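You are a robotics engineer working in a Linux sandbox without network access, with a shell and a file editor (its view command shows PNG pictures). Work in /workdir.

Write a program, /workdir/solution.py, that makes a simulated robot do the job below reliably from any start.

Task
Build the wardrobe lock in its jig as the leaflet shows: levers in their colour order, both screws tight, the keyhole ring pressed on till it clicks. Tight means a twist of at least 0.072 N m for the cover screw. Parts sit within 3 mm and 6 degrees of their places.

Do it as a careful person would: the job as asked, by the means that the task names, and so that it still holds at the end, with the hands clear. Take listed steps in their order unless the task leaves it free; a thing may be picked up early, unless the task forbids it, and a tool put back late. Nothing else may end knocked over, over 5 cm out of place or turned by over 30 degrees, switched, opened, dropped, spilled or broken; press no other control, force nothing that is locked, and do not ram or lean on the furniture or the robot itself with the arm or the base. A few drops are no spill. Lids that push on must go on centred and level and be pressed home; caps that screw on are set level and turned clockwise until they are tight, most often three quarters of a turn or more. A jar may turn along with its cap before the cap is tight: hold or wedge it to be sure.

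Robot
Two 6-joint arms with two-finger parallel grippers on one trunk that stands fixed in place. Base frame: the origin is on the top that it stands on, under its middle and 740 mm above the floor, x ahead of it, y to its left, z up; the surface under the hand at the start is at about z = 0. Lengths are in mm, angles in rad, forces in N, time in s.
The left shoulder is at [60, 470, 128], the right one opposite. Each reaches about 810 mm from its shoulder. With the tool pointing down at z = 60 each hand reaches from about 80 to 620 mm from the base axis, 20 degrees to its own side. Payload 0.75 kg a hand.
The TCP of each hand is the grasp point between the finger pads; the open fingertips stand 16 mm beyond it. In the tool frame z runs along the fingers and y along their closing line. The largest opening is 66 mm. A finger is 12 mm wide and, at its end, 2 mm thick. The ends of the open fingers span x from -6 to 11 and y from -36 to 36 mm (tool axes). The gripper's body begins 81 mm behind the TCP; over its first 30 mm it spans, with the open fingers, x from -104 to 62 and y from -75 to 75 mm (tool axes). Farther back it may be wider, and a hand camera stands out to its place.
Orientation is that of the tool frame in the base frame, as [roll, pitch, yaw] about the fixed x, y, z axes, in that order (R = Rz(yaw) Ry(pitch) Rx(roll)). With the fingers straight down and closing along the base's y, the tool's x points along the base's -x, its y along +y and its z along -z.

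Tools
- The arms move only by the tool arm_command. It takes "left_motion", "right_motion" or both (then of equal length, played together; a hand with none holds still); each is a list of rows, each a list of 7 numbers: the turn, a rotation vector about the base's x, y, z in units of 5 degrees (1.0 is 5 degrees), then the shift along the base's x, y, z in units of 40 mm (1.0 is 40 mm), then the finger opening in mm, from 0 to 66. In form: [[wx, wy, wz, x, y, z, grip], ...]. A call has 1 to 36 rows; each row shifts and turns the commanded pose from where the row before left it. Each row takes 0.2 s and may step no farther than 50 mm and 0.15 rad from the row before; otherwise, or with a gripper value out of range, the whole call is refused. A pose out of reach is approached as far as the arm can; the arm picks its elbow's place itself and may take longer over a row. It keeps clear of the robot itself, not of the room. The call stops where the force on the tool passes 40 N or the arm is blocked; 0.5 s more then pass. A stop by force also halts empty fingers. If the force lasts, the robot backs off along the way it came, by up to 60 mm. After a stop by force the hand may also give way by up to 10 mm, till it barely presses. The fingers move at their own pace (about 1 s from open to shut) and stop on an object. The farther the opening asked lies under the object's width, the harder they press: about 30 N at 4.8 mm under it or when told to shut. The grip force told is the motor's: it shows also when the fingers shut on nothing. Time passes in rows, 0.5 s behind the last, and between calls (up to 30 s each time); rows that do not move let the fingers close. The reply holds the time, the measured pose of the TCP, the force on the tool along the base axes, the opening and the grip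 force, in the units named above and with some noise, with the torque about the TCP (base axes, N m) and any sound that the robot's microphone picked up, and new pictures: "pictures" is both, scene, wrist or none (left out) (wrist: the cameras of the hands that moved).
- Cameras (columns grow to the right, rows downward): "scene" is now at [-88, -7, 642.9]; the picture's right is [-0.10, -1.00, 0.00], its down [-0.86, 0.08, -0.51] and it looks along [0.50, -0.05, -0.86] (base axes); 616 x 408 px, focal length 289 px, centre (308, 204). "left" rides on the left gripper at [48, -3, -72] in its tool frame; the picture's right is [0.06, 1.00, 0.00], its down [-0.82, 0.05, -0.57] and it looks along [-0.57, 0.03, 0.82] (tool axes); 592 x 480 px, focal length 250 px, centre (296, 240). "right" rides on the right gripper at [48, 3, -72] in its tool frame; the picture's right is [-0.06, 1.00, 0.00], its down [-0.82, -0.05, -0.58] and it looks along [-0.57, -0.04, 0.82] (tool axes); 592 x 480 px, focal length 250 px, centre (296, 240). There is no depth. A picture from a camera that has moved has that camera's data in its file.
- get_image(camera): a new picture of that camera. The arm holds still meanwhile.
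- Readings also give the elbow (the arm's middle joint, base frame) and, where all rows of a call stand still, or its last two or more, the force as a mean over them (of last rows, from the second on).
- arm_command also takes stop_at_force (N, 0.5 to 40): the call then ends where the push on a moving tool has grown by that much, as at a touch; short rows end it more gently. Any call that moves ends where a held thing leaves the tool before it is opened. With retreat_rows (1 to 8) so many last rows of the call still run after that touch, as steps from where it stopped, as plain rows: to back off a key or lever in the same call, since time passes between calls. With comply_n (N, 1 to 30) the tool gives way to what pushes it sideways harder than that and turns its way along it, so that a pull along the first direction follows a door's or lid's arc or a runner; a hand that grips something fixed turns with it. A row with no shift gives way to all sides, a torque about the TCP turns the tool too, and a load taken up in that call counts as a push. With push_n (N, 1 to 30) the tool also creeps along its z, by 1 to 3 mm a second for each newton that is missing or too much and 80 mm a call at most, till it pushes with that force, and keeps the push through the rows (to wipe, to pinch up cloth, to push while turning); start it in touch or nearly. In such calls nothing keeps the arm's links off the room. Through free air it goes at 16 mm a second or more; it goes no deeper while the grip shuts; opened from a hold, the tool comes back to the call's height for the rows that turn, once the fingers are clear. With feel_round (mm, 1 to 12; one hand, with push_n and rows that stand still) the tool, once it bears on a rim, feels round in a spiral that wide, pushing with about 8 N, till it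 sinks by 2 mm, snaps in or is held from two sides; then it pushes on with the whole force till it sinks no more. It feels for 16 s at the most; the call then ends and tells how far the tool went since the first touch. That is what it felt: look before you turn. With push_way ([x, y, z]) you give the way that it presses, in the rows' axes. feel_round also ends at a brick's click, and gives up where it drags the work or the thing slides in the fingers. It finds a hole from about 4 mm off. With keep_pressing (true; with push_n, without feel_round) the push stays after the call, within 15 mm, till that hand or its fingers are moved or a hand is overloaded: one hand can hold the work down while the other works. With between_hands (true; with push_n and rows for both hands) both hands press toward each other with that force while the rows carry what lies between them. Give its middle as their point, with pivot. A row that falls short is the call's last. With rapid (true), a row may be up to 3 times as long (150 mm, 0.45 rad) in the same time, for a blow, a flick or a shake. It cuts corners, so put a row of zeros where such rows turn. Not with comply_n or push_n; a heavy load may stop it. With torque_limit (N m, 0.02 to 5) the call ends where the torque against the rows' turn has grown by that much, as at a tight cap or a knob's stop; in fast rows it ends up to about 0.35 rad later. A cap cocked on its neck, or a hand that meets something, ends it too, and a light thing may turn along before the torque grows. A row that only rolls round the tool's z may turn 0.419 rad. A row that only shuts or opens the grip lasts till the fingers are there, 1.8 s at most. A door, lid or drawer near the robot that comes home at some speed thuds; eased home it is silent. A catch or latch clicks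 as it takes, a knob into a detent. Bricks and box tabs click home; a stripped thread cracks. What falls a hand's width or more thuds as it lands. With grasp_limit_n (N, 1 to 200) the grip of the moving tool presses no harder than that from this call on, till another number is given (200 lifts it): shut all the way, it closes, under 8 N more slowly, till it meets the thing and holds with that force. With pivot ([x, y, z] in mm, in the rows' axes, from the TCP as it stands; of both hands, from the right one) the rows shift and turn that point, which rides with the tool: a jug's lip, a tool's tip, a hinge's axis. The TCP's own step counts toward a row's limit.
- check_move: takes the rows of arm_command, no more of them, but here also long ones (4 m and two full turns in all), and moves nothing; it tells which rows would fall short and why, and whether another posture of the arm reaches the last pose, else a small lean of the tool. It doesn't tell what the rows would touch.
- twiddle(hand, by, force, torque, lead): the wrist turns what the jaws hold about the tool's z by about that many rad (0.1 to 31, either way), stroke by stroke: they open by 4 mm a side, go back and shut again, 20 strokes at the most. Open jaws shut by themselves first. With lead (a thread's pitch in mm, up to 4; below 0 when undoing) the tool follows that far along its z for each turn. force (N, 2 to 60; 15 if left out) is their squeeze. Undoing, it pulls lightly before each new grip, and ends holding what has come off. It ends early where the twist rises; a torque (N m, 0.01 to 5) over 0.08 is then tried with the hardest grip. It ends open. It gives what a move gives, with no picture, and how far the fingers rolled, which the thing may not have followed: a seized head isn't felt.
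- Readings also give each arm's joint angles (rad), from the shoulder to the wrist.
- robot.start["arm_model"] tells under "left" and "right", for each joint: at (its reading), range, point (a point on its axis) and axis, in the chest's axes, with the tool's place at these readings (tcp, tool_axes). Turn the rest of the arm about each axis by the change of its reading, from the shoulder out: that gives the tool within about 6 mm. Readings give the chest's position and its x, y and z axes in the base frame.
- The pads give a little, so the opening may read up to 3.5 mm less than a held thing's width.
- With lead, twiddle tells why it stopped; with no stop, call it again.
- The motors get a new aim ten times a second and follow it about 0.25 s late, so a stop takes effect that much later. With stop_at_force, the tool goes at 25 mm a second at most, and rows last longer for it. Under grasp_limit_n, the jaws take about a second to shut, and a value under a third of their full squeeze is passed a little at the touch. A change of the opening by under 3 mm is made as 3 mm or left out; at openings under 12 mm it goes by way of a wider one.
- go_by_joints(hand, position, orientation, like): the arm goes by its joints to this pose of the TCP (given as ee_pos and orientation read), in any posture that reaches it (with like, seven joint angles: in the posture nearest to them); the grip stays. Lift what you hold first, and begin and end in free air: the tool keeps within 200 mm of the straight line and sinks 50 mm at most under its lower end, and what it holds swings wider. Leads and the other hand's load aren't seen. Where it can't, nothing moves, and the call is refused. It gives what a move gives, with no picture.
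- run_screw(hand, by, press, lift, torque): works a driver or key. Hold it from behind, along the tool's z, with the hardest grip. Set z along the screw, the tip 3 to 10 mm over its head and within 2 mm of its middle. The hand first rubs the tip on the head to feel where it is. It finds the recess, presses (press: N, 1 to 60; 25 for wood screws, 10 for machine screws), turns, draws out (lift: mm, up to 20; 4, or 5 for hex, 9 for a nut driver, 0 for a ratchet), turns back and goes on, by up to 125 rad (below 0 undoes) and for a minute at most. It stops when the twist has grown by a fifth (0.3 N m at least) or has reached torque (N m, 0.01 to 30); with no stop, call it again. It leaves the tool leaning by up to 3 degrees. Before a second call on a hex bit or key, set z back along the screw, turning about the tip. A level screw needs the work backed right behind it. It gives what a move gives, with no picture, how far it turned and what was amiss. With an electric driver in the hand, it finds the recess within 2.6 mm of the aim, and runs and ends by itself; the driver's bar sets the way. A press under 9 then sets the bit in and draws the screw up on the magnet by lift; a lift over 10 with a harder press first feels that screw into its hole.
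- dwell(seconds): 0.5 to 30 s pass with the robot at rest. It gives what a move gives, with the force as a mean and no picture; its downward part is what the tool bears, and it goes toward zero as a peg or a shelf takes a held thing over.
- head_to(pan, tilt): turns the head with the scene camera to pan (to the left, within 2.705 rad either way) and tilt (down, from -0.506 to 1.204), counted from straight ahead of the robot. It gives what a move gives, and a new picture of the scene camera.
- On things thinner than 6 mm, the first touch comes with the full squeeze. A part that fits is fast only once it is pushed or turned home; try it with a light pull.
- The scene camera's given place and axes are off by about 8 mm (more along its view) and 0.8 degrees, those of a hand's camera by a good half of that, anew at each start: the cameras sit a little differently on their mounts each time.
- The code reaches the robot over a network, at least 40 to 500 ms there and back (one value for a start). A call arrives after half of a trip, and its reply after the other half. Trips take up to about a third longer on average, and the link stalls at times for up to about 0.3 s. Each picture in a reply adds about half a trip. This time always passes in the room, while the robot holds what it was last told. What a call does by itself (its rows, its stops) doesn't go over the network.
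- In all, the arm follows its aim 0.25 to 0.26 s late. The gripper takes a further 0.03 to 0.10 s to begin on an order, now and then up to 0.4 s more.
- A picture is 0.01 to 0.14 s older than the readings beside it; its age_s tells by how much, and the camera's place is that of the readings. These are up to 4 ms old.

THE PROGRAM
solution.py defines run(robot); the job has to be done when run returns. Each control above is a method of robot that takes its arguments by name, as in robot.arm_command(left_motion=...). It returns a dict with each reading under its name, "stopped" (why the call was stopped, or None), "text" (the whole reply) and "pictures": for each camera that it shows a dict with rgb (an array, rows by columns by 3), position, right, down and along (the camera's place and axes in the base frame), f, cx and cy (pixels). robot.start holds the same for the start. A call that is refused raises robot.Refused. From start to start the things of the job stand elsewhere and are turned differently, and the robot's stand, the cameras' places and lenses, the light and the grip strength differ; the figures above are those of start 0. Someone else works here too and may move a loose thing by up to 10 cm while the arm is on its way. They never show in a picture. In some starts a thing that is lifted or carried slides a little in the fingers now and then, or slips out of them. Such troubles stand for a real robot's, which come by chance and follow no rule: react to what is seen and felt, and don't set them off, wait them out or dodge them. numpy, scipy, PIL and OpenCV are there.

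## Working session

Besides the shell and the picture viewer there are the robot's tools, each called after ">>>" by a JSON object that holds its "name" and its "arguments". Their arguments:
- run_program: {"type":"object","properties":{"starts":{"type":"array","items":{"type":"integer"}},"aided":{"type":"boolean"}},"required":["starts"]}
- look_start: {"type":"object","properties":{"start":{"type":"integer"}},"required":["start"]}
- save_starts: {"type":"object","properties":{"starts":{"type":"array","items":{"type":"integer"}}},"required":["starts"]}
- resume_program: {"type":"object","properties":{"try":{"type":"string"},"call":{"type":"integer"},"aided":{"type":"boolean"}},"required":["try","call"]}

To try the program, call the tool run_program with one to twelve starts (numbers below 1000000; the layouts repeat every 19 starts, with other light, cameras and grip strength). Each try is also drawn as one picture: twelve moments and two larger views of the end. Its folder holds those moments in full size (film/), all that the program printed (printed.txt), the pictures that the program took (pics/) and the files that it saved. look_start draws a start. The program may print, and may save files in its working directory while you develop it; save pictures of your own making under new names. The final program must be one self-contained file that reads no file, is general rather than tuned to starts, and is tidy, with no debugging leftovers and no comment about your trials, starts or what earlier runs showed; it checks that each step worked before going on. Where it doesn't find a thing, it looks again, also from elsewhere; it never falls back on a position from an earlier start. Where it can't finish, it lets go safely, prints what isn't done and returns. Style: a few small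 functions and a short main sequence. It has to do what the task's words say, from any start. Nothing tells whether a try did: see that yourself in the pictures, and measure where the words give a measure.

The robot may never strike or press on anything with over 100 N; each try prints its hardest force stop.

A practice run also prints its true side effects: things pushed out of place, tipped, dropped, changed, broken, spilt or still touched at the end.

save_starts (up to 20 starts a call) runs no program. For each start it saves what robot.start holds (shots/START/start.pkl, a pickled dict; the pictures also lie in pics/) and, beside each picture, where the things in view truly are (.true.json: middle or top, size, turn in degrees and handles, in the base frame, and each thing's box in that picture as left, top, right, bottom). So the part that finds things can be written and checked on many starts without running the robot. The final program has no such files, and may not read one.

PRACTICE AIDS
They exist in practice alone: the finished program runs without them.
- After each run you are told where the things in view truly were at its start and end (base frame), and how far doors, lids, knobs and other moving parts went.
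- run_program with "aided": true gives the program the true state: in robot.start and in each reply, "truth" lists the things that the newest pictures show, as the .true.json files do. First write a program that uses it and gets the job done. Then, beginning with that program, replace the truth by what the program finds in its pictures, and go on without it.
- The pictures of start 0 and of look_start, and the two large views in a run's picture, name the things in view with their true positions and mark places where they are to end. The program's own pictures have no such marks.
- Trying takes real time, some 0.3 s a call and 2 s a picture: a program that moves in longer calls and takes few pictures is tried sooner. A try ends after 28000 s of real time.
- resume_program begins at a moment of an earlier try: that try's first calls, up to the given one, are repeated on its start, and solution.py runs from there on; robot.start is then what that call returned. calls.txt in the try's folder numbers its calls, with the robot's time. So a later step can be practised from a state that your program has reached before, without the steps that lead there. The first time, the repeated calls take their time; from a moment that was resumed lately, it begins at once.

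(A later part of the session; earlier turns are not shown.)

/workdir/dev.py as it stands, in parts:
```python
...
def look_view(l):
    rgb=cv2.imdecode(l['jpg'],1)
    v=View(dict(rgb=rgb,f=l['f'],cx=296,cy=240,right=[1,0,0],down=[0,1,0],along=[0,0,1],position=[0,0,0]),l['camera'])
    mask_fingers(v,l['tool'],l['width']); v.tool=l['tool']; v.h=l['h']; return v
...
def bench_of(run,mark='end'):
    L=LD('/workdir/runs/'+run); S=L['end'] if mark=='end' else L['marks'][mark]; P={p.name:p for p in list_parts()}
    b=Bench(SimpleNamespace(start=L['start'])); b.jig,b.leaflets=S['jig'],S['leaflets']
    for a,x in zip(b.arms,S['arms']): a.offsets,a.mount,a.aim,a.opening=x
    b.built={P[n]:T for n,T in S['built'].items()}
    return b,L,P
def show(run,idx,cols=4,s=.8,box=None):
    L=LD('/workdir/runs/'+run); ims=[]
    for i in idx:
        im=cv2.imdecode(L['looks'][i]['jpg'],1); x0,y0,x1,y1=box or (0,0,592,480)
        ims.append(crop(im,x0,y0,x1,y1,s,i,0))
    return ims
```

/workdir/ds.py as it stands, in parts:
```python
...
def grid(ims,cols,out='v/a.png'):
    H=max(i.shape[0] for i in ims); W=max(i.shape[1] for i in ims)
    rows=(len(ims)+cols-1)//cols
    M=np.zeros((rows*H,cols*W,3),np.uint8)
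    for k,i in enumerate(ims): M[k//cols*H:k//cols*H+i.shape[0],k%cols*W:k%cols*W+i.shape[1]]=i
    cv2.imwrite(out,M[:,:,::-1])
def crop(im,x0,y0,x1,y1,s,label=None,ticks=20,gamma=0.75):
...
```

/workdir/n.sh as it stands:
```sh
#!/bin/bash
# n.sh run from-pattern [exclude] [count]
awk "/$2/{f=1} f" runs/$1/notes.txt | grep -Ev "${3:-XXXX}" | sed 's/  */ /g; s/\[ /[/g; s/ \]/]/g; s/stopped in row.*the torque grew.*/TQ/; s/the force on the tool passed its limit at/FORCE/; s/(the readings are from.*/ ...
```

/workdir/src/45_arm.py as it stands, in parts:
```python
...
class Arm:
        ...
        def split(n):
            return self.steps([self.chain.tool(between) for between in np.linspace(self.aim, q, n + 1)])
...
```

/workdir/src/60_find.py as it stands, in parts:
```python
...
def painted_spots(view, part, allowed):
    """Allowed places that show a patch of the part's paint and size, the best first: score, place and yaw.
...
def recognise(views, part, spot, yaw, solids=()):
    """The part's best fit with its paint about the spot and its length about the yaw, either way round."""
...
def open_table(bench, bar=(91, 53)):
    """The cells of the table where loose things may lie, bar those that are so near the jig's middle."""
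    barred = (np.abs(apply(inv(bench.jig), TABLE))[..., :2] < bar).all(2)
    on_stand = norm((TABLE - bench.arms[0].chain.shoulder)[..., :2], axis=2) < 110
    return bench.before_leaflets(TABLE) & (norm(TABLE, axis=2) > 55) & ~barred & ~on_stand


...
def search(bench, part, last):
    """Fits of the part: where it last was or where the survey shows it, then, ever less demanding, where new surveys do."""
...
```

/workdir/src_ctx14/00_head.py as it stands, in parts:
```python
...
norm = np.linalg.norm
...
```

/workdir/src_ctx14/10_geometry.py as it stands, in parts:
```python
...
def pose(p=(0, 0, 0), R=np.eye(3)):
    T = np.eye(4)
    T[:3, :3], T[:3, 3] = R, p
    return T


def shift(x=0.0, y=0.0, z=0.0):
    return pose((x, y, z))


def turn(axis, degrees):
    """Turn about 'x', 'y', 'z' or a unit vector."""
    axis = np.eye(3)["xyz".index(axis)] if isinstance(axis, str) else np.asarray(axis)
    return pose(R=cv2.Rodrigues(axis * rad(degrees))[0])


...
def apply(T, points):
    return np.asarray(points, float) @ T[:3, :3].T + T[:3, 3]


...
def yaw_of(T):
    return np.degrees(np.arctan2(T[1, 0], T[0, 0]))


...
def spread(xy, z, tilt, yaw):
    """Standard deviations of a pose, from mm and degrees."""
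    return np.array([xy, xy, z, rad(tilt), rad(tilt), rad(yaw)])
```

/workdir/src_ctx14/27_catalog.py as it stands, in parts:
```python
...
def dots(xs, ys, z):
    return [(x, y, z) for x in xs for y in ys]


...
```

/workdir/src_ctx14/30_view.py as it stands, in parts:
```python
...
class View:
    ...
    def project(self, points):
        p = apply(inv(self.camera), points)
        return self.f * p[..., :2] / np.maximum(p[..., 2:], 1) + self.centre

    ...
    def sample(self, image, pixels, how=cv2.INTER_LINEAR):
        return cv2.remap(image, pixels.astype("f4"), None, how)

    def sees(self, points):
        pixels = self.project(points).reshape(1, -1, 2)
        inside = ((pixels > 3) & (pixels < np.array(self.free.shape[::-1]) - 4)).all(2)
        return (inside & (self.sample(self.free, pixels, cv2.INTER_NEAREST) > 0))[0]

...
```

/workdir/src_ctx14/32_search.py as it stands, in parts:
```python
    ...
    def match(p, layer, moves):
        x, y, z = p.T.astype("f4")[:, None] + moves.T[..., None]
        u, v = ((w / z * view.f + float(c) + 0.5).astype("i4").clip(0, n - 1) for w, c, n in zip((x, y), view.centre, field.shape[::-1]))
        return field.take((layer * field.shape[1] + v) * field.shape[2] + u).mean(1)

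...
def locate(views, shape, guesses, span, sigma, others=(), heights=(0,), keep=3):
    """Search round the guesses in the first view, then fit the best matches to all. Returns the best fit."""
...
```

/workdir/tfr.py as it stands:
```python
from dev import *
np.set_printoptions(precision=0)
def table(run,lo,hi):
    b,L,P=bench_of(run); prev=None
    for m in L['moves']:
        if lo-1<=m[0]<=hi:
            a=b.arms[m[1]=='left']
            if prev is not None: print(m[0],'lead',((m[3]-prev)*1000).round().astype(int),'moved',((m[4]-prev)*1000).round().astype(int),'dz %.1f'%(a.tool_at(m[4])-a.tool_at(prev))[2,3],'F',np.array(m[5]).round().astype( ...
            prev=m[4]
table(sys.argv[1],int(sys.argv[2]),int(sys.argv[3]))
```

>>> {"name": "run_program", "arguments": {"starts": [40,47,48,53,55,51,52,44], "aided": true}}

```text
start 40: the program ran to its end; ended at 2366 s after 980 calls; force stops 0; side effects: none; picture: runs/075_start40/film.png
truly, at the start (base frame, mm): lock case middle [377.0, -124.0, 24.0], turned -18.0 degrees; lock bolt middle [313.0, -289.0, 31.0], turned -90.0 degrees; guide sleeve middle [332.0, -30.0, 9.0], turned -103.0 degrees; key barrel middle [455.0, -251.0, 14.0], turned 97.0 degrees; red lock lever middle [351.0, 208.0, 23.0], turned -90.0 degrees; white lock lever middle [236.0, 107.0, 23.0], turned -89.0 degrees; blue lock lever middle [293.0, 205.0, 23.0], turned -98.0 degrees; purple lock lever middle [350.0, 111.0, 23.0], turned -86.0 degrees; green lock lever middle [243.0, 214.0, 21.0], turned -90.0 degrees; black lock lever middle [297.0, 123.0, 23.0], turned -92.0 degrees; lock cover middle [388.0, -290.0, 23.0], turned -90.0 degrees; cover screw middle [316.0, 4.0, 4.0], turned 28.0 degrees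; keyhole ring middle [422.0, 192.0, 4.0], turned 14.0 degrees; lock leaflet middle [584.0, -69.0, 133.0], turned -90.0 degrees; cross screwdriver middle [322.0, -453.0, 15.0], turned 20.0 degrees; new spring middle [243.0, 460.0, 20.0], turned -90.0 degrees
truly, at the end (base frame, mm): lock case middle [253.0, -80.0, 27.0], turned -91.0 degrees; lock bolt middle [264.0, -70.0, 24.0], turned -91.0 degrees; key barrel middle [237.0, -80.0, 29.0], turned -58.0 degrees; lock cover middle [253.0, -79.0, 34.0], turned -90.0 degrees; cover screw middle [235.0, -120.0, 32.0], turned 57.0 degrees; cover screw middle [236.0, -38.0, 32.0], turned -40.0 degrees; keyhole ring middle [236.0, -79.0, 39.0], turned -16.0 degrees; cross screwdriver middle [320.0, -451.0, 15.0], turned 20.0 degrees; new spring middle [243.0, 460.0, 20.0], turned -90.0 degrees; bridge plate middle [283.0, 640.0, 92.0], turned -90.0 degrees; latch tongue middle [293.0, 640.0, 87.0], turned -90.0 degrees; handle leaflet middle [582.0, 640.0, 133.0], turned -90.0 degrees; lock leaflet middle [584.0, -69.0, 133.0], turned -90.0 degrees
Done: the lock is built, both screws are tight and the keyhole ring has clicked.
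cpu 139 looks 181 calls 980

start 47: the program ran to its end; ended at 649 s after 187 calls; force stops 0; side effects: none; picture: runs/075_start47/film.png
truly, at the start (base frame, mm): lock case middle [221.0, -225.0, 27.0], turned -83.0 degrees; lock bolt middle [313.0, -239.0, 31.0], turned -90.0 degrees; guide sleeve middle [431.0, 110.0, 9.0], turned -53.0 degrees; key barrel middle [455.0, -220.0, 14.0], turned -58.0 degrees; red lock lever middle [351.0, 258.0, 23.0], turned -90.0 degrees; white lock lever middle [232.0, 158.0, 23.0], turned -90.0 degrees; blue lock lever middle [293.0, 265.0, 23.0], turned -87.0 degrees; purple lock lever middle [355.0, 162.0, 23.0], turned -84.0 degrees; green lock lever middle [236.0, 260.0, 23.0], turned -89.0 degrees; black lock lever middle [292.0, 162.0, 23.0], turned -94.0 degrees; lock cover middle [388.0, -245.0, 23.0], turned -87.0 degrees; cover screw middle [451.0, -9.0, 4.0], turned 87.0 degrees; keyhole ring middle [390.0, 62.0, 13.0], turned -147.0 degrees; lock leaflet middle [582.0, -30.0, 133.0], turned -90.0 degrees; cross screwdriver middle [436.0, -352.0, 15.0], turned -2.0 degrees
truly, at the end (base frame, mm): lock case middle [221.0, -225.0, 27.0], turned -83.0 degrees; lock bolt middle [313.0, -239.0, 31.0], turned -90.0 degrees; guide sleeve middle [431.0, 110.0, 9.0], turned -53.0 degrees; key barrel middle [455.0, -220.0, 14.0], turned -58.0 degrees; red lock lever middle [351.0, 258.0, 23.0], turned -90.0 degrees; white lock lever middle [232.0, 158.0, 23.0], turned -90.0 degrees; blue lock lever middle [293.0, 265.0, 23.0], turned -87.0 degrees; purple lock lever middle [355.0, 162.0, 23.0], turned -84.0 degrees; green lock lever middle [236.0, 260.0, 23.0], turned -89.0 degrees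; black lock lever middle [292.0, 162.0, 23.0], turned -94.0 degrees; lock cover middle [388.0, -245.0, 23.0], turned -87.0 degrees; keyhole ring middle [390.0, 62.0, 13.0], turned -147.0 degrees; cross screwdriver middle [436.0, -352.0, 15.0], turned -2.0 degrees; new spring middle [243.0, 510.0, 20.0], turned -90.0 degrees; latch tongue middle [293.0, 690.0, 87.0], turned -90.0 degrees; bridge plate middle [283.0, 690.0, 92.0], turned -90.0 degrees
Not done: the case was not found. Parts that are not in the lock: case, bolt, key barrel, guide sleeve, red lever, white lever, blue lever, purple lever, green lever, black lever, cover, first screw, second screw, keyhole ring.
cpu 148 looks 75 calls 187

start 48: the program ran to its end; ended at 3170 s after 1380 calls; force stops 3, the hardest at 43 N; side effects: none; picture: runs/075_start48/film.png
truly, at the start (base frame, mm): lock case middle [198.0, 108.0, 15.0], turned 48.0 degrees; lock bolt middle [363.0, -189.0, 31.0], turned -90.0 degrees; guide sleeve middle [486.0, 107.0, 9.0], turned 58.0 degrees; key barrel middle [478.0, 18.0, 14.0], turned 48.0 degrees; red lock lever middle [404.0, 315.0, 23.0], turned -96.0 degrees; white lock lever middle [282.0, 208.0, 23.0], turned -90.0 degrees; blue lock lever middle [350.0, 311.0, 23.0], turned -90.0 degrees; purple lock lever middle [402.0, 208.0, 23.0], turned -90.0 degrees; green lock lever middle [280.0, 298.0, 23.0], turned -91.0 degrees; black lock lever middle [342.0, 217.0, 23.0], turned -88.0 degrees; lock cover middle [438.0, -190.0, 23.0], turned -90.0 degrees; cover screw middle [368.0, 106.0, 4.0], turned -79.0 degrees; keyhole ring middle [178.0, 7.0, 4.0], turned -106.0 degrees; new spring middle [293.0, 560.0, 20.0], turned -90.0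 degrees; lock leaflet middle [632.0, 20.0, 133.0], turned -90.0 degrees; cross screwdriver middle [468.0, -328.0, 15.0], turned -6.0 degrees
truly, at the end (base frame, mm): lock case middle [303.0, 20.0, 27.0], turned -90.0 degrees; lock bolt middle [314.0, 30.0, 24.0], turned -91.0 degrees; key barrel middle [287.0, 20.0, 29.0], turned 25.0 degrees; lock cover middle [303.0, 20.0, 34.0], turned -90.0 degrees; cover screw middle [285.0, -21.0, 32.0], turned 143.0 degrees; cover screw middle [285.0, 61.0, 32.0], turned -168.0 degrees; keyhole ring middle [286.0, 20.0, 39.0], turned -173.0 degrees; cross screwdriver middle [449.0, -322.0, 15.0], turned -27.0 degrees; new spring middle [293.0, 560.0, 20.0], turned -90.0 degrees; bridge plate middle [333.0, 740.0, 92.0], turned -90.0 degrees; latch tongue middle [343.0, 740.0, 87.0], turned -90.0 degrees; handle leaflet middle [632.0, 740.0, 133.0], turned -90.0 degrees
Done: the lock is built, both screws are tight and the keyhole ring has clicked.
cpu 339 looks 343 calls 1380

start 53: the program ran to its end; ended at 2553 s after 1187 calls; force stops 0; side effects: none; picture: runs/075_start53/film.png
truly, at the start (base frame, mm): lock case middle [389.0, -1.0, 24.0], turned -133.0 degrees; lock bolt middle [276.0, -193.0, 21.0], turned -86.0 degrees; guide sleeve middle [452.0, 325.0, 9.0], turned -7.0 degrees; key barrel middle [158.0, -8.0, 14.0], turned -51.0 degrees; red lock lever middle [349.0, 292.0, 23.0], turned -89.0 degrees; white lock lever middle [232.0, 208.0, 23.0], turned -90.0 degrees; blue lock lever middle [290.0, 308.0, 23.0], turned -90.0 degrees; purple lock lever middle [334.0, 209.0, 13.0], turned -88.0 degrees; green lock lever middle [236.0, 293.0, 23.0], turned -90.0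 degrees; black lock lever middle [289.0, 227.0, 23.0], turned -87.0 degrees; lock cover middle [388.0, -192.0, 23.0], turned -96.0 degrees; cover screw middle [432.0, 150.0, 4.0], turned 0.0 degrees; keyhole ring middle [181.0, 79.0, 4.0], turned 70.0 degrees; lock leaflet middle [575.0, -27.0, 133.0], turned -88.0 degrees; new spring middle [243.0, 560.0, 20.0], turned -90.0 degrees; cross screwdriver middle [334.0, -354.0, 15.0], turned -5.0 degrees
truly, at the end (base frame, mm): lock case middle [253.0, 20.0, 27.0], turned -90.0 degrees; lock bolt middle [263.0, 32.0, 24.0], turned -90.0 degrees; key barrel middle [236.0, 20.0, 29.0], turned 1.0 degrees; lock cover middle [253.0, 20.0, 34.0], turned -90.0 degrees; cover screw middle [235.0, 61.0, 32.0], turned -160.0 degrees; cover screw middle [235.0, -21.0, 32.0], turned 152.0 degrees; keyhole ring middle [237.0, 20.0, 39.0], turned 39.0 degrees; cross screwdriver middle [333.0, -354.0, 15.0], turned -7.0 degrees; new spring middle [243.0, 560.0, 20.0], turned -90.0 degrees; latch tongue middle [293.0, 740.0, 87.0], turned -90.0 degrees; bridge plate middle [283.0, 740.0, 92.0], turned -90.0 degrees; handle leaflet middle [581.0, 740.0, 133.0], turned -90.0 degrees
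Done: the lock is built, both screws are tight and the keyhole ring has clicked.
cpu 196 looks 213 calls 1187

start 55: the program ran to its end; ended at 4872 s after 1964 calls; force stops 5, the hardest at 48 N; side effects: none; picture: runs/075_start55/film.png
truly, at the start (base frame, mm): lock case middle [152.0, -184.0, 21.0], turned -35.0 degrees; lock bolt middle [313.0, -339.0, 31.0], turned -90.0 degrees; key barrel middle [367.0, -115.0, 23.0], turned 102.0 degrees; red lock lever middle [351.0, 158.0, 23.0], turned -90.0 degrees; white lock lever middle [232.0, 58.0, 23.0], turned -90.0 degrees; blue lock lever middle [290.0, 158.0, 23.0], turned -90.0 degrees; purple lock lever middle [334.0, 74.0, 18.0], turned -96.0 degrees; green lock lever middle [230.0, 158.0, 23.0], turned -90.0 degrees; black lock lever middle [276.0, 71.0, 18.0], turned -92.0 degrees; lock cover middle [380.0, -341.0, 23.0], turned -91.0 degrees; cover screw middle [444.0, -29.0, 4.0], turned -3.0 degrees; keyhole ring middle [54.0, -306.0, 4.0], turned 72.0 degrees; lock leaflet middle [573.0, -136.0, 133.0], turned -89.0 degrees; cross screwdriver middle [284.0, -487.0, 15.0], turned 32.0 degrees; new spring middle [243.0, 410.0, 20.0], turned -90.0 degrees
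truly, at the end (base frame, mm): lock case middle [170.0, 52.0, 21.0], turned -90.0 degrees; lock bolt middle [180.0, 62.0, 20.0], turned -90.0 degrees; guide sleeve middle [164.0, 83.0, 16.0], turned 11.0 degrees; key barrel middle [153.0, 52.0, 19.0], turned 103.0 degrees; red lock lever middle [177.0, 43.0, 15.0], turned -87.0 degrees; white lock lever middle [178.0, 43.0, 17.0], turned -87.0 degrees; blue lock lever middle [175.0, 43.0, 19.0], turned -87.0 degrees; purple lock lever middle [177.0, 43.0, 22.0], turned -87.0 degrees; green lock lever middle [175.0, 43.0, 24.0], turned -87.0 degrees; black lock lever middle [190.0, 69.0, 27.0], turned -90.0 degrees; lock cover middle [380.0, -341.0, 23.0], turned -91.0 degrees; keyhole ring middle [54.0, -306.0, 4.0], turned 72.0 degrees; latch tongue middle [293.0, 590.0, 87.0], turned -90.0 degrees; bridge plate middle [283.0, 590.0, 92.0], turned -90.0 degrees; new spring middle [243.0, 410.0, 20.0], turned -90.0 degrees; cross screwdriver middle [284.0, -487.0, 15.0], turned 32.0 degrees
Not done: the black lever could not be picked up. Parts that are not in the lock: black lever, cover, first screw, second screw, keyhole ring.
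cpu 640 looks 448 calls 1964

start 51: the program ran to its end; ended at 2179 s after 991 calls; force stops 0; side effects: none; picture: runs/075_start51/film.png
truly, at the start (base frame, mm): lock case middle [163.0, -192.0, 27.0], turned -123.0 degrees; lock bolt middle [263.0, -189.0, 31.0], turned -90.0 degrees; key barrel middle [10.0, 212.0, 14.0], turned -55.0 degrees; red lock lever middle [302.0, 295.0, 23.0], turned -95.0 degrees; white lock lever middle [181.0, 208.0, 23.0], turned -86.0 degrees; blue lock lever middle [244.0, 311.0, 23.0], turned -98.0 degrees; purple lock lever middle [302.0, 208.0, 23.0], turned -90.0 degrees; green lock lever middle [180.0, 308.0, 23.0], turned -90.0 degrees; black lock lever middle [241.0, 208.0, 23.0], turned -90.0 degrees; lock cover middle [342.0, -187.0, 23.0], turned -87.0 degrees; cover screw middle [267.0, 72.0, 4.0], turned 6.0 degrees; keyhole ring middle [286.0, 38.0, 4.0], turned 91.0 degrees; lock leaflet middle [522.0, -37.0, 133.0], turned -93.0 degrees; new spring middle [193.0, 560.0, 20.0], turned -90.0 degrees; cross screwdriver middle [177.0, -329.0, 15.0], turned -14.0 degrees
truly, at the end (base frame, mm): lock case middle [203.0, 20.0, 27.0], turned -90.0 degrees; lock bolt middle [213.0, 33.0, 24.0], turned -90.0 degrees; key barrel middle [187.0, 20.0, 29.0], turned 36.0 degrees; lock cover middle [204.0, 20.0, 34.0], turned -90.0 degrees; cover screw middle [185.0, -21.0, 32.0], turned 177.0 degrees; cover screw middle [185.0, 61.0, 32.0], turned 66.0 degrees; keyhole ring middle [187.0, 20.0, 39.0], turned 179.0 degrees; new spring middle [193.0, 560.0, 20.0], turned -90.0 degrees; cross screwdriver middle [173.0, -331.0, 15.0], turned -17.0 degrees; handle leaflet middle [532.0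, 740.0, 133.0], turned -90.0 degrees; bridge plate middle [233.0, 740.0, 92.0], turned -90.0 degrees; lock leaflet middle [522.0, -37.0, 133.0], turned -93.0 degrees
Done: the lock is built, both screws are tight and the keyhole ring has clicked.
cpu 135 looks 173 calls 991

start 52: the program ran to its end; ended at 1906 s after 931 calls; force stops 0; side effects: none; picture: runs/075_start52/film.png
truly, at the start (base frame, mm): lock case middle [173.0, -138.0, 27.0], turned 109.0 degrees; lock bolt middle [263.0, -189.0, 31.0], turned -90.0 degrees; guide sleeve middle [396.0, 240.0, 9.0], turned 67.0 degrees; key barrel middle [295.0, 142.0, 14.0], turned -6.0 degrees; red lock lever middle [301.0, 308.0, 23.0], turned -90.0 degrees; white lock lever middle [182.0, 208.0, 23.0], turned -90.0 degrees; blue lock lever middle [238.0, 302.0, 23.0], turned -91.0 degrees; purple lock lever middle [302.0, 226.0, 23.0], turned -94.0 degrees; green lock lever middle [182.0, 314.0, 23.0], turned -95.0 degrees; black lock lever middle [241.0, 208.0, 23.0], turned -90.0 degrees; lock cover middle [329.0, -195.0, 23.0], turned -95.0 degrees; cover screw middle [263.0, -32.0, 4.0], turned 69.0 degrees; keyhole ring middle [78.0, -15.0, 4.0], turned 39.0 degrees; lock leaflet middle [530.0, -16.0, 133.0], turned -88.0 degrees; cross screwdriver middle [157.0, -326.0, 15.0], turned -9.0 degrees
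truly, at the end (base frame, mm): lock case middle [203.0, 20.0, 27.0], turned -90.0 degrees; lock bolt middle [214.0, 30.0, 24.0], turned -91.0 degrees; key barrel middle [187.0, 20.0, 29.0], turned 40.0 degrees; lock cover middle [203.0, 20.0, 34.0], turned -90.0 degrees; cover screw middle [185.0, 61.0, 32.0], turned 129.0 degrees; cover screw middle [185.0, -21.0, 32.0], turned -9.0 degrees; keyhole ring middle [187.0, 20.0, 39.0], turned -8.0 degrees; new spring middle [193.0, 560.0, 20.0], turned -90.0 degrees; cross screwdriver middle [155.0, -327.0, 15.0], turned -12.0 degrees; handle leaflet middle [532.0, 740.0, 133.0], turned -90.0 degrees; latch tongue middle [243.0, 740.0, 87.0], turned -90.0 degrees; bridge plate middle [233.0, 740.0, 92.0], turned -90.0 degrees; lock leaflet middle [530.0, -16.0, 133.0], turned -88.0 degrees
Done: the lock is built, both screws are tight and the keyhole ring has clicked.
cpu 132 looks 166 calls 931

start 44: the program ran to its end; ended at 2168 s after 998 calls; force stops 0; side effects: none; picture: runs/075_start44/film.png
truly, at the start (base frame, mm): lock case middle [151.0, -151.0, 21.0], turned -10.0 degrees; lock bolt middle [254.0, -242.0, 21.0], turned -99.0 degrees; guide sleeve middle [459.0, -218.0, 9.0], turned 37.0 degrees; key barrel middle [424.0, -36.0, 14.0], turned 48.0 degrees; red lock lever middle [352.0, 242.0, 23.0], turned -95.0 degrees; white lock lever middle [232.0, 158.0, 23.0], turned -90.0 degrees; blue lock lever middle [297.0, 260.0, 23.0], turned -92.0 degrees; purple lock lever middle [351.0, 161.0, 23.0], turned -85.0 degrees; green lock lever middle [230.0, 258.0, 23.0], turned -90.0 degrees; black lock lever middle [293.0, 158.0, 23.0], turned -98.0 degrees; lock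 cover middle [380.0, -239.0, 23.0], turned -88.0 degrees; cover screw middle [442.0, -184.0, 4.0], turned -173.0 degrees; keyhole ring middle [332.0, 28.0, 4.0], turned 105.0 degrees; cross screwdriver middle [233.0, -387.0, 15.0], turned -8.0 degrees; lock leaflet middle [582.0, -30.0, 133.0], turned -90.0 degrees; new spring middle [243.0, 510.0, 20.0], turned -90.0 degrees
truly, at the end (base frame, mm): lock case middle [253.0, -30.0, 27.0], turned -91.0 degrees; lock bolt middle [263.0, -19.0, 24.0], turned -90.0 degrees; key barrel middle [237.0, -29.0, 29.0], turned -33.0 degrees; lock cover middle [253.0, -29.0, 34.0], turned -91.0 degrees; cover screw middle [235.0, -70.0, 32.0], turned 73.0 degrees; cover screw middle [236.0, 12.0, 32.0], turned 144.0 degrees; keyhole ring middle [237.0, -29.0, 39.0], turned 171.0 degrees; cross screwdriver middle [253.0, -359.0, 15.0], turned -13.0 degrees; new spring middle [243.0, 510.0, 20.0], turned -90.0 degrees; latch tongue middle [293.0, 690.0, 87.0], turned -90.0 degrees; bridge plate middle [283.0, 690.0, 92.0], turned -90.0 degrees; handle leaflet middle [582.0, 690.0, 133.0], turned -90.0 degrees
Done: the lock is built, both screws are tight and the keyhole ring has clicked.
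cpu 145 looks 173 calls 998
```

```bash
cd /workdir && ./n.sh 075_start47 "." "settle|down ." 14; echo; ./n.sh 075_start55 "." "settle|down ." 30; python - <<'E'
from dev import *
for r in ('075_start47','075_start55','075_start48','075_start40'):
    b,L,P=bench_of(r); print(r,b.jig[:3,3],yaw_of(b.jig),[a.offsets*1000 for a in b.arms])
E
ls runs/075_start47/pics | head -4
```

```text
57/20 ==== done survey wall 104 cpu 10 sim 179
62/22 inspect case False 0.22 tilt 10.35 [171.2 -24.5 5.2] 
62/22 inspect case False 0.00 tilt 0.00 [412.9 228.7 -3.7] 
90/34 inspect case False 0.25 tilt 10.36 [168.9 -21.9 -0.8] 
95/36 inspect case False 0.30 tilt 1.23 [300.3 215.1 2.5] 
99/38 inspect case False 0.28 tilt 2.12 [313.1 218.8 -11.7] 
132/51 inspect case False 0.26 tilt 11.87 [170.9 -22.1 -7.9] 
132/51 inspect case True 0.29 tilt 163.04 [171.2 -21.9 -8.4] [([221, -225, 27], -83, 0)]
139/53 inspect case False 0.26 tilt 1.06 [305.1 342.8 -6.7] 
139/53 inspect case True 0.33 tilt 177.27 [297.9 340.9 -0.6] [([221, -225, 27], -83, 0)]
139/53 inspect case False 0.00 tilt 0.00 [298.7 235.2 -15.1] 
139/53 inspect case True 0.00 tilt 0.00 [298.7 235.2 -15.1] [([221, -225, 27], -83, 0)]
144/55 inspect case False 0.26 tilt 0.53 [170.7 -21.3 -10.5] 
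144/55 inspect case True 0.25 tilt 151.77 [155.7 27.4 -18.9] [([221, -225, 27], -83, 0)]

57/21 ==== done survey wall 104 cpu 10 sim 178
62/23 inspect case False 0.66 tilt 5.64 [-2.2 -1.6 0.] 
63/23 plan right 0.07 -0.00 [-0. 0. 9.] 58
65/24 hover 0.70 643 [-0.1 0.1 -0.]
70/24 grip -0.41 57.20 [0.3 0.5 0.5]
73/25 held 0.69 584 [0.3 -0. -0.1 -0.4 0.5 -0.1] [([253, -130, 48], -90, 1)]
73/25 miss [-0. -0.5 19.7 -0.3 -0.5 20.4]
76/26 held 0.70 584 [0. -0. -0. 0.2 0. 0.] [([253, -130, 47], -90, 1)]
76/26 miss [0. -0. 19.4 0.2 -0. 19.6]
81/26 lower 0 -0.11 [0.6 0.1 0.8 0.1]
86/27 seated 0.72 off 0.10 askew 0.43 False [([253, -130, 27], -90, 0)]
86/27 ==== done case wall 199 cpu 32 sim 252
90/29 inspect bolt False 0.68 tilt 2.05 [-2.3 -1.8 -0.8] 
91/29 plan right 0.06 -0.00 [-50. 0. 7.] 19.60
93/30 hover 0.64 188 [0.2 0.2 0.9]
98/30 grip -0.29 19.40 [0.8 -0.1 0.6]
101/31 held 0.72 150 [-0. 0.1 2.5 -0.9 1. 0.1] [([261, -119, 60], -90, 1)]
101/31 miss [-2. -0.7 34.3 -2.1 -0.7 36.3]
103/32 held 0.71 150 [0.1 -0.1 -0.2 0.1 0.6 0.1] [([263, -119, 59], -90, 2)]
103/32 miss [0.2 -0.4 35.6 0.1 -0.4 35.9]
115/32 lower 0 0.54 [0.3 -0.1 0.1 -0.1]
120/33 seated 0.67 off 1.23 askew 2.31 False [([263, -120, 24], -90, 0)]
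120/33 ==== done bolt wall 254 cpu 40 sim 310
124/35 inspect key barrel False 0.51 tilt 0.77 [-2. -2. 0.3] 
129/37 inspect key barrel False 0.25 tilt 0.09 [-131. 247.9 -9.3] 
161/49 inspect key barrel False 0.58 tilt 0.53 [-1.7 -0.8 -1.1] 
162/49 plan right 0.03 -0.00 [0. 0. 17.5] 12
164/50 hover 0.71 109 [-0.4 -0.3 -0.1]
169/50 grip 0.48 11.00 [-0.4 -0.6 -0.4]
172/51 held 0.82 57 [-0.3 -0.1 0.1 0.3 -0.6 0.1] [([237, -130, 59], 70, 1)]
075_start47 [258.04 -29.95  11.96] -89.88914675999025 [array([-21.15,   3.63,  -0.01,  33.66,  -6.62, -13.68]), array([ 10.85,   1.32,  -8.46, -23.9 , -19.54, -31.68])]
075_start55 [ 250.96 -131.36   11.79] -89.9582301913893 [array([ 11.29,   1.81,   3.43, -42.37,   7.81,  13.52]), array([ 14.26,  -4.34,   3.65, -16.73, -22.63,   0.6 ])]
075_start48 [302.16  17.21  11.96] -90.30967577700542 [array([ -6.19,  -2.85,   9.5 , -12.78,  13.31,  46.94]), array([  8.3 ,  -0.63,  -1.25,   8.77, -19.53, -35.65])]
075_start40 [249.99 -78.1   12.14] -89.661407303835 [array([ -5.04,  -6.38,   7.65,  26.31,  -1.78, -17.44]), array([ -2.93,   2.37,  -2.01, -14.52,  38.3 ,  35.02])]
000_left.json
000_left.png
000_right.json
000_right.png
```

```bash
cd /workdir && grep -n "==== done" runs/075_start55/notes.txt | tail -3; ./n.sh 075_start55 "done green lever" "settle|down .| miss " 60; cat > t.py <<'E'
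from dev import *
run='075_start47'; b,L,P=bench_of(run,'survey'); part=P['case']; c=np.array([221,-225,12.]); ims=[]
for i in L['marks']['survey']['views']:
    v=look_view(L['looks'][i])
    if v.sees([c])[0]:
        sp=painted_spots(v,part,open_table(b))
        print(i,[(round(float(s),2),(p-c)[:2].round().tolist(),int(y)) for s,p,y in sp[:5]])
        print('  contrast',v.sample(v.contrast,v.project(c[None,None])))
        u=v.project(c).astype(int); ims.append(crop(v.rgb,max(0,u[0]-100),max(0,u[1]-100),u[0]+100,u[1]+100,2,None,0))
        for s,p,y in sp:
            if norm((p-c)[:2])<40:
                f=recognise([v],part,p,y); print('   near',s,p-c,y,f.belief,f.score)
grid(ims,4)
E
python t.py
```

```text
152:405/95 ==== done blue lever wall 701 cpu 84 sim 900
222:579/125 ==== done purple lever wall 902 cpu 102 sim 1246
237:605/131 ==== done green lever wall 972 cpu 106 sim 1299
605/131 ==== done green lever wall 972 cpu 106 sim 1299
606/131 !! arm_command None ["right hand out of reach, : row 13 (row 13: the arm would meet the robot's body; short by 7.0 mm and 0.035 rad)"]
608/132 !! arm_command None ["right hand out of reach, : row 1 (row 1: the arm would meet the robot's body; short by 6.0 mm and 0.017 rad)"]
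609/133 inspect black lever False 0.70 tilt 50.72 [-225.7 -426.3 -0.6] 
614/135 refit black lever 0.24 tilt 55.26 [-220.1 -435.6 -4.9] [([276, 71, 18], -92, 25)]
614/135 inspect black lever False 0.27 tilt 45.94 [-230.7 -448.1 -24.7] 
617/136 again 39 8749
617/136 change 0.06 [-62. -416. 6.1]
617/136 change 0.03 [90. -352. 6.1]
620/137 again 43 8294
620/137 change 0.03 [74. -360. 6.1]
620/137 change 0.01 [96. -236. 6.1]
623/138 again 40 6311
623/138 change 0.02 [56. -302. 6.1]
626/139 again 131 4447
652/150 inspect black lever False 0.72 tilt 24.87 [-1.6 -1.4 1.1] 
653/150 plan right 3.20 -0.00 [-5. 0. -1.8] 19
655/151 hover 0.74 231 [-0.1 0. -0.1]
662/151 grip 3.25 18.30 [-0.2 -0. -3.7]
665/152 held 0.64 168 [-1.6 -0.1 -3.1 0. 0. -2.5] [([262, -136, 60], -87, 3)]
667/153 held 0.65 169 [-0.2 -0.1 0.1 0.3 0.1 -0.3] [([261, -138, 50], -89, 3)]
677/153 lower 0.20 0.29 [1.6 3.2]
682/154 seated 0.38 off 5.20 askew 1.61 False [([264, -132, 36], -92, 12)]
684/155 seated 0.34 off 1.36 askew 1.43 False [([264, -132, 36], -92, 12)]
688/157 refit black lever 0.57 tilt 8.87 [-1.7 -2.2 -1.] [([264, -132, 36], -92, 12)]
688/157 inspect black lever False 0.32 tilt 48.68 [9.8 37.3 -17.2] 
691/158 again 131 15742
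691/158 change 0.73 [270. -118. 18.1]
691/158 inspect black lever True 0.95 tilt 83.92 [17.7 -3.3 -22.2] [([264, -132, 36], -92, 12)]
692/158 plan right 42.33 8.00 [-5.4 -2.5 1.2] 2.40
694/159 hover 0.93 92 [-0.8 9. 0.]
696/159 blocked [0.7 3.6 -9.3]
701/161 refit black lever 0.58 tilt 89.67 [13. -15.3 -19.2] [([266, -129, 33], -90, 17)]
702/161 plan right 42.12 -71.43 [-5.4 -2.5 1.2] 2.40
704/162 hover 0.97 38 [-0.6 5.3 0.]
707/162 blocked [-0.1 -3.8 -8.3]
712/164 refit black lever 0.00 tilt 89.30 [5.1 -21.2 -14.3] [([274, -129, 28], -89, 75)]
712/164 inspect black lever False 0.26 tilt 50.79 [3.9 37.3 -14.5] 
715/165 again 131 22383
715/165 change 0.48 [232. -166. 18.1]
719/167 inspect black lever True 0.78 tilt 83.15 [-52.2 -23.4 -7.5] [([274, -129, 28], -89, 75)]
720/167 plan right 19.48 -0.00 [-5. 2.5 -1.5] 2.40
722/168 hover 0.97 70 [0.1 6.1 -0.]
726/168 blocked [-0.9 -1.2 -7.2]
733/168 dragged 14.25 [-39. 22.5 0.] [-37.8 18.6 4.2]
738/170 refit black lever 0.36 tilt 83.49 [-78.6 -1. -7.3] [([274, -129, 28], -89, 74)]
738/170 inspect black lever False 0.25 tilt 14.18 [-61.8 -0.2 -16.4] 
741/171 again 131 21236
741/171 change 0.40 [232. -168. 18.1]
745/173 inspect black lever True 0.72 tilt 93.03 [-54.1 -20.4 -7.7] [([274, -129, 28], -89, 74)]
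746/173 plan right 21.83 -0.00 [-49. 2.5 1.2] 2.40
748/174 hover 0.91 70 [-0.2 8.4 -0.]
750/174 blocked [0.3 -0.3 -9.9]
755/176 refit black lever 0.86 tilt 91.47 [-53.9 -19.3 -8.2] [([274, -129, 28], -89, 74)]
756/176 plan right 22.44 63.43 [-49. 2.5 1.2] 2.40
759/177 hover 0.95 103 [0.9 7.8 -0.]
761/177 blocked [0.2 -0.2 -9.4]
766/179 refit black lever 0.65 tilt 90.85 [-53.5 -9.4 -8.1] [([274, -129, 28], -89, 74)]
767/179 plan right 21.57 -0.00 [-5. 2.5 -1.5] 2.40
769/180 hover 0.78 54 [-0.4 -8.1 -0.]
12 [(0.37, [173.0, -9.0], 90), (0.28, [83.0, -17.0], 90), (0.28, [101.0, -17.0], 90), (0.24, [17.0, -19.0], 10), (0.23, [-79.0, -87.0], 150)]
  contrast [[[-0.46 -0.09  0.45]]]
   near 0.24200555682182312 [ 17. -19.  -4.] 10.0 0.3579001792918652 0.3579001792918652
   near 0.2066487967967987 [-1.  1. -4.] 100.0 0.8470160122306287 0.8470160122306287
   near 0.17741332948207855 [ 9. 25. -4.] 170.0 0.3650432148105366 0.3650432148105366
   near 0.17719639837741852 [15. 13. -4.] 10.0 0.3651995907076596 0.3651995907076596
17 [(0.17, [47.0, 407.0], 10), (0.17, [49.0, 383.0], 0), (0.16, [289.0, 417.0], 140), (0.16, [315.0, 417.0], 130), (0.15, [25.0, 389.0], 90)]
  contrast [[[-0.43 -0.07  0.2 ]]]
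   near 0.11550714830465367 [-3. -1. -4.] 90.0 0.8033731533464777 0.8033731533464777
   near 0.11449715181086442 [-3. 13. -4.] 90.0 0.803833342917569 0.803833342917569
   near 0.11293658140423449 [-21.  15.  -4.] 10.0 0.34986172782336367 0.34986172782336367
```

View /workdir/v/a.png

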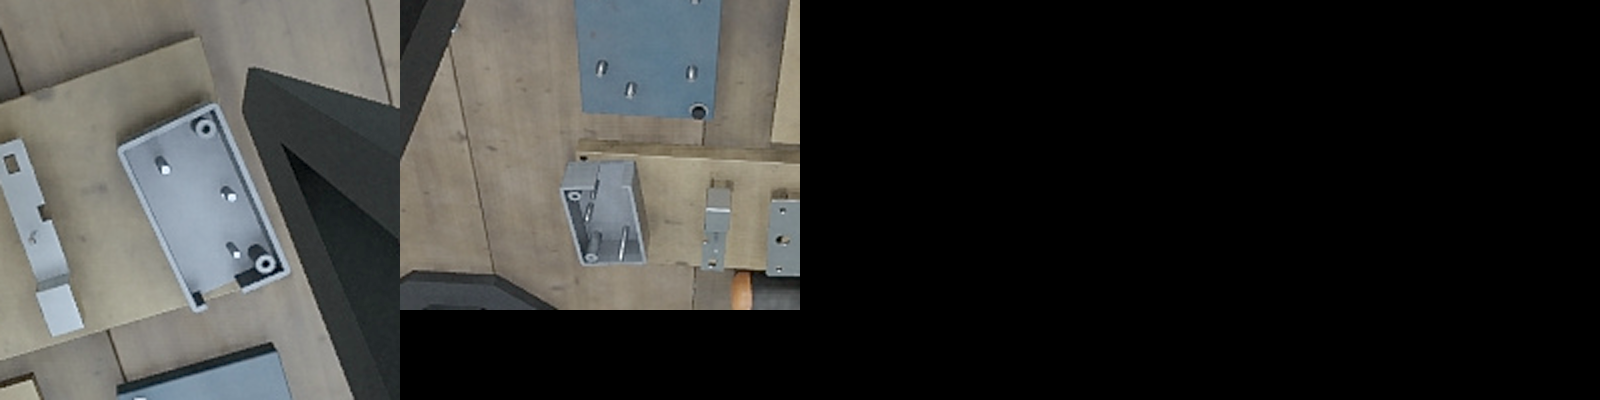

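```bash
cd /workdir && sed -n '/^653\/150/,/^682\/154/p' runs/075_start55/notes.txt | sed 's/  */ /g' | cut -c1-200; python tfr.py 075_start55 668 679; echo; grep -h " lower " runs/07[245]*/notes.txt -A1 | sed 's/  */ /g; s/\[ /[/' | awk '/ lower /{l=$0} /seated/{print l " => " $3, $5, $7, $NF}' | python -c "
import sys,re,numpy as np
R=[]
for l in sys.stdin:
    a,b=l.split('=>'); off=np.array(re.search(r'\[(.*?)\]',a)[1].split(),float).reshape(-1,2); b=re.findall(r'-?\d+\.?\d*',b)
    if len(b)<4: continue
    R.append((round(float(np.linalg.norm(off,axis=1).max()),1),float(a.split()[2]),float(a.split()[3]),*map(float,b)))
print(len(R)); 
for r in sorted(R):
    if r[0]>2 or r[3]<0.55 or r[-1]>4: print(r)
"
```

```text
653/150 plan right 3.20 -0.00 [-5. 0. -1.8] 19
655/151 hover 0.74 231 [-0.1 0. -0.1]
656/151 settle 1 [0.2 0.4 0.5]
660/151 down [18.5 3.3 3.2 3.2 3.2]
662/151 grip 3.25 18.30 [-0.2 -0. -3.7]
665/152 held 0.64 168 [-1.6 -0.1 -3.1 0. 0. -2.5] [([262, -136, 60], -87, 3)]
665/152 miss [ 1.2 1.8 30.4]
666/152 settle 1 [ 0.1 -0.2 -0.2]
667/153 held 0.65 169 [-0.2 -0.1 0.1 0.3 0.1 -0.3] [([261, -138, 50], -89, 3)]
667/153 miss [-0.1 0. 19.4]
677/153 down [19.1 11.8 9.9 9.3 8.8 7.5 5.9 3.6 2.5 1.4 0.3]
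677/153 lower 0.20 0.29 [1.6 3.2]
682/154 seated 0.38 off 5.20 askew 1.61 False [([264, -132, 36], -92, 12)]
669 lead [ 2  6  4 -1 -6  1] moved [ 1  4  1  0 -6  0] dz -1.9 F [ 1  4 13] w 18.0
670 lead [ 1  7  7 -1 -9  1] moved [ 0  0  2 -1 -4  0] dz -0.6 F [ 2  4 15] w 18.3
671 lead [  1  10   7   0 -11   1] moved [ 0  1  1  1 -3 -1] dz -0.5 F [ 1  2 16] w 18.0
672 lead [  1  13   9  -1 -14   2] moved [  0   0   5   2 -15   8] dz -1.3 F [ 1  1 13] w 18.0
673 lead [ 1 16  6 -3 -5 -6] moved [ 0  2  3  2 -9  2] dz -1.6 F [-2 -1 12] w 18.0
674 lead [ 1 18  6 -6 -2 -7] moved [ 0  4  3 -1 -9 -1] dz -2.3 F [-1 -2 11] w 17.8
675 lead [ 1 17  5 -5  0 -6] moved [-1  4 -1  1  0 -3] dz -1.1 F [-1  1 15] w 17.8
676 lead [ 2 17  9 -6 -6 -4] moved [ 0  2  1  0 -2 -1] dz -1.1 F [ 1  2 16] w 17.8
677 lead [  2  19  10  -5 -10  -3] moved [ 0  2  1  0 -3  0] dz -1.1 F [ 1  2 20] w 17.8
678 lead [  2 -14  -9  -5   5  -3] moved [ 1 -1  1 -3 -1  3] dz 0.2 F [1 1 3] w 17.8
679 lead [  1 -13 -10  -2   7  -6] moved [ 4  0  0 -6  2  3] dz 0.0 F [0 2 0] w 22.9

279
(0.8, 3.05, 1.54, 0.73, 3.11, 3.7, 176.0)
(0.9, 2.22, 1.99, 0.71, 2.99, 3.89, 176.0)
(1.0, 1.91, 2.18, 0.72, 3.09, 3.73, 176.0)
(1.0, 2.65, 1.67, 0.73, 3.19, 3.91, 176.0)
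(1.0, 3.44, 1.45, 0.73, 3.14, 3.67, 176.0)
(1.3, 2.66, 1.98, 0.7, 3.04, 3.67, 176.0)
(1.4, 15.43, 0.22, 0.45, 2.95, 0.53, 20.0)
(2.1, 0.0, -2.32, 0.76, 0.63, 0.08, 0.0)
(2.2, 0.12, 2.4, 0.67, 0.47, 1.51, 0.0)
(2.5, 2.71, 0.56, 0.77, 0.25, 1.29, 0.0)
(3.6, 0.2, 0.29, 0.38, 5.2, 1.61, 12.0)
(3.6, 14.92, 1.32, 0.52, 6.6, 4.27, 20.0)
```

```bash
cd /workdir && python - <<'E'
from dev import *
grid(show('075_start55',[153,154,156,157,158,133],s=1.5,box=(150,20,450,300)),3)
E
```

```text
(no output)
```

View /workdir/v/a.png

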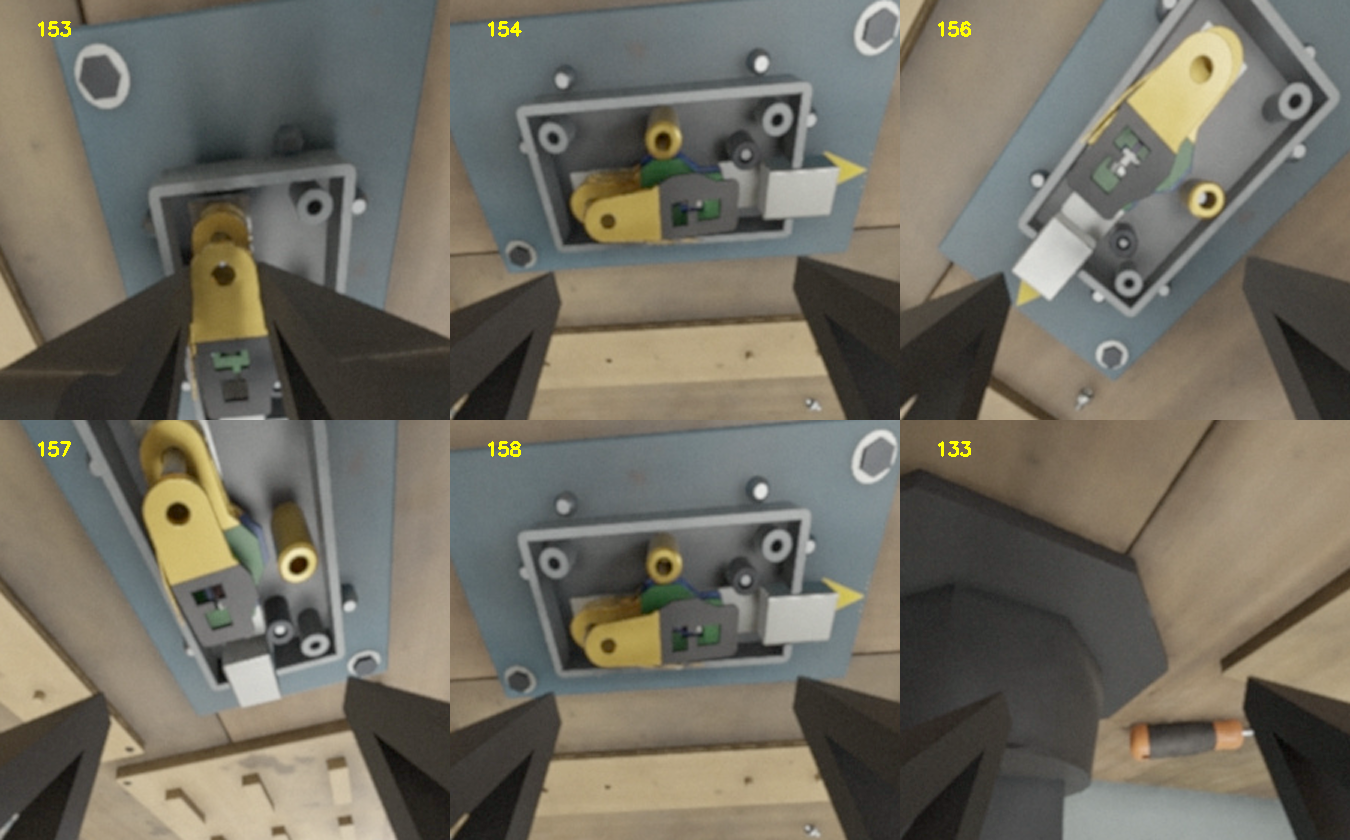

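```bash
cd /workdir && ./n.sh 075_start55 "done blue lever" "settle|down .| miss | held | hover |change|again" 36 | cut -c1-140; cat > tbr.py <<'E'
from dev import *
import re
from multiprocessing import Pool
HEEL=dots((-16,-11,-6),(-5,0,5),2)
def one(run):
    b,L,P=bench_of(run[5:]); out=[]
    for l in L['notes']:
        m=re.match(r'(\d+)/(\d+) (?:inspect|refit) (\w+ lever) ',l)
        if not m or int(m[1])>900: continue
        i=int(m[2]); part=P[m[3]]
        t=[t for t in L['looks'][i]['truth'] if t['name']==part.name.replace(' lever',' lock lever')]
        if not t or t[0]['tilt']>40: continue
        t=t[0]; views=[look_view(L['looks'][k]) for k in (i-1,i)]
        if not all(v.sees([t['centre']])[0] and norm(v.eye-t['centre'])<200 for v in views): continue
        f=locate(views,part.shape,[pose(t['centre'])@turn('z',t['yaw'])@turn('x',a)@shift(23,0,-1) for a in (-t['tilt'],0,t['tilt'])],8,spread(3,3,3,3))
        if f.score<.5: continue
        out.append([np.median(v.sample(v.contrast,v.project(apply(f.T,HEEL)[None]))[0],0) for v in views])
    return out
with Pool(2) as p: R=np.array(sum(p.map(one,sorted(sum((glob.glob('runs/'+a+'*') for a in sys.argv[1:]),[]))),[]))
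print(R.shape); 
for k in range(3): print(np.percentile(R[...,k],[0,1,5,50,100]), np.percentile(R[...,k].max(1),[0,1,5,50]))
s=R[...,0]+R[...,1]; print(np.percentile(s,[0,1,5,50,100]), np.percentile(s.max(1),[0,1,5,50]))
E
python tbr.py 072 074 075
```

```text
405/95 ==== done blue lever wall 701 cpu 84 sim 900
410/97 inspect purple lever False 0.77 tilt 24.93 [-1.1 -1.4 0.5] 
411/97 plan right 5.45 -0.00 [-5. 0. -1.8] 19
418/98 blocked [-0.6 -0.6 -4.1]
423/100 refit purple lever 0.74 tilt 24.77 [-0.9 -1.6 0.7] [([334, 74, 18], -96, 24)]
424/100 plan right 6.94 -0.00 [-5. 0. -1.8] 19
431/101 blocked [0.2 0.1 -4.3]
436/103 refit purple lever 0.76 tilt 24.13 [-0.9 -1.4 0.6] [([334, 74, 18], -96, 24)]
437/103 plan left 8.30 -24.00 [-3.8 0. -1.5] 19
447/104 blocked [-3.7 3.1 -4.4]
458/104 dragged 3.59 [-0. -20. 0.] [0.5 -17.4 0.7]
464/106 refit purple lever 0.77 tilt 25.69 [-1.3 -1.5 0.7] [([334, 56, 18], -96, 24)]
465/106 plan right 8.20 -0.00 [-5. 0. -1.8] 19
472/107 blocked [-0.8 -0.1 -4.9]
477/109 refit purple lever 0.73 tilt 25.61 [-1.3 -1.5 0.4] [([334, 56, 18], -96, 24)]
478/109 plan right 9.26 -16.00 [-5.8 2.7 -1.7] 19
487/110 grip 4.04 11.00 [-2.8 -1.8 -4.]
493/112 refit purple lever 0.00 tilt 24.72 [2.5 -1.4 1.2] [([334, 56, 13], -85, 0)]
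493/112 inspect purple lever False 0.78 tilt 1.34 [-1.9 -1.6 0.8] 
494/112 plan right 18.88 -0.00 [-5. 0. -1.8] 19
500/113 blocked [-0.2 1.5 -12.1]
514/113 dragged 2.84 [-10. -17.3 0.] [-2.3 -13.4 -0.1]
520/115 refit purple lever 0.82 tilt 0.74 [-1.7 -1.9 1.] [([329, 41, 13], -84, 0)]
521/115 plan right 7.62 16.00 [-5.8 -2.7 -1.7] 19
530/116 grip 4.61 11.00 [1.8 -0.1 -7.2]
536/118 refit purple lever 0.80 tilt 0.93 [-1.3 -1.1 0.7] [([327, 41, 13], -87, 0)]
537/118 plan right 6.50 -8.00 [-5.4 -2.7 -1.8] 19
545/119 grip 3.26 11.00 [-0.4 -0.8 -5.3]
551/121 refit purple lever 0.78 tilt 1.34 [-1.2 -1.5 1.] [([322, 51, 13], -80, 0)]
552/121 plan right 6.24 -0.00 [-5. -2.7 -1.8] 19
563/122 grip 2.63 18.70 [-0.3 1.6 -2.8]
574/124 lower 3.05 0.27 [0.9 -0.6]
579/125 seated 0.74 off 0.35 askew 1.43 False [([262, -139, 26], -90, 0)]
579/125 ==== done purple lever wall 902 cpu 102 sim 1246
583/127 inspect green lever False 0.75 tilt 0.72 [-1.4 -1.1 2.] 
584/127 plan right 2.49 24.00 [-6.2 0. -1.5] 19
(197, 2, 3)
[-0.17 -0.15 -0.11  0.35  0.81] [-0.09  0.01  0.22  0.44]
[-0.04 -0.02  0.02  0.38  0.65] [-0.    0.15  0.31  0.44]
[-0.52 -0.31 -0.05  0.26  0.72] [-0.28 -0.1   0.02  0.34]
[-0.21 -0.16 -0.08  0.74  1.46] [-0.1   0.16  0.52  0.87]
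```

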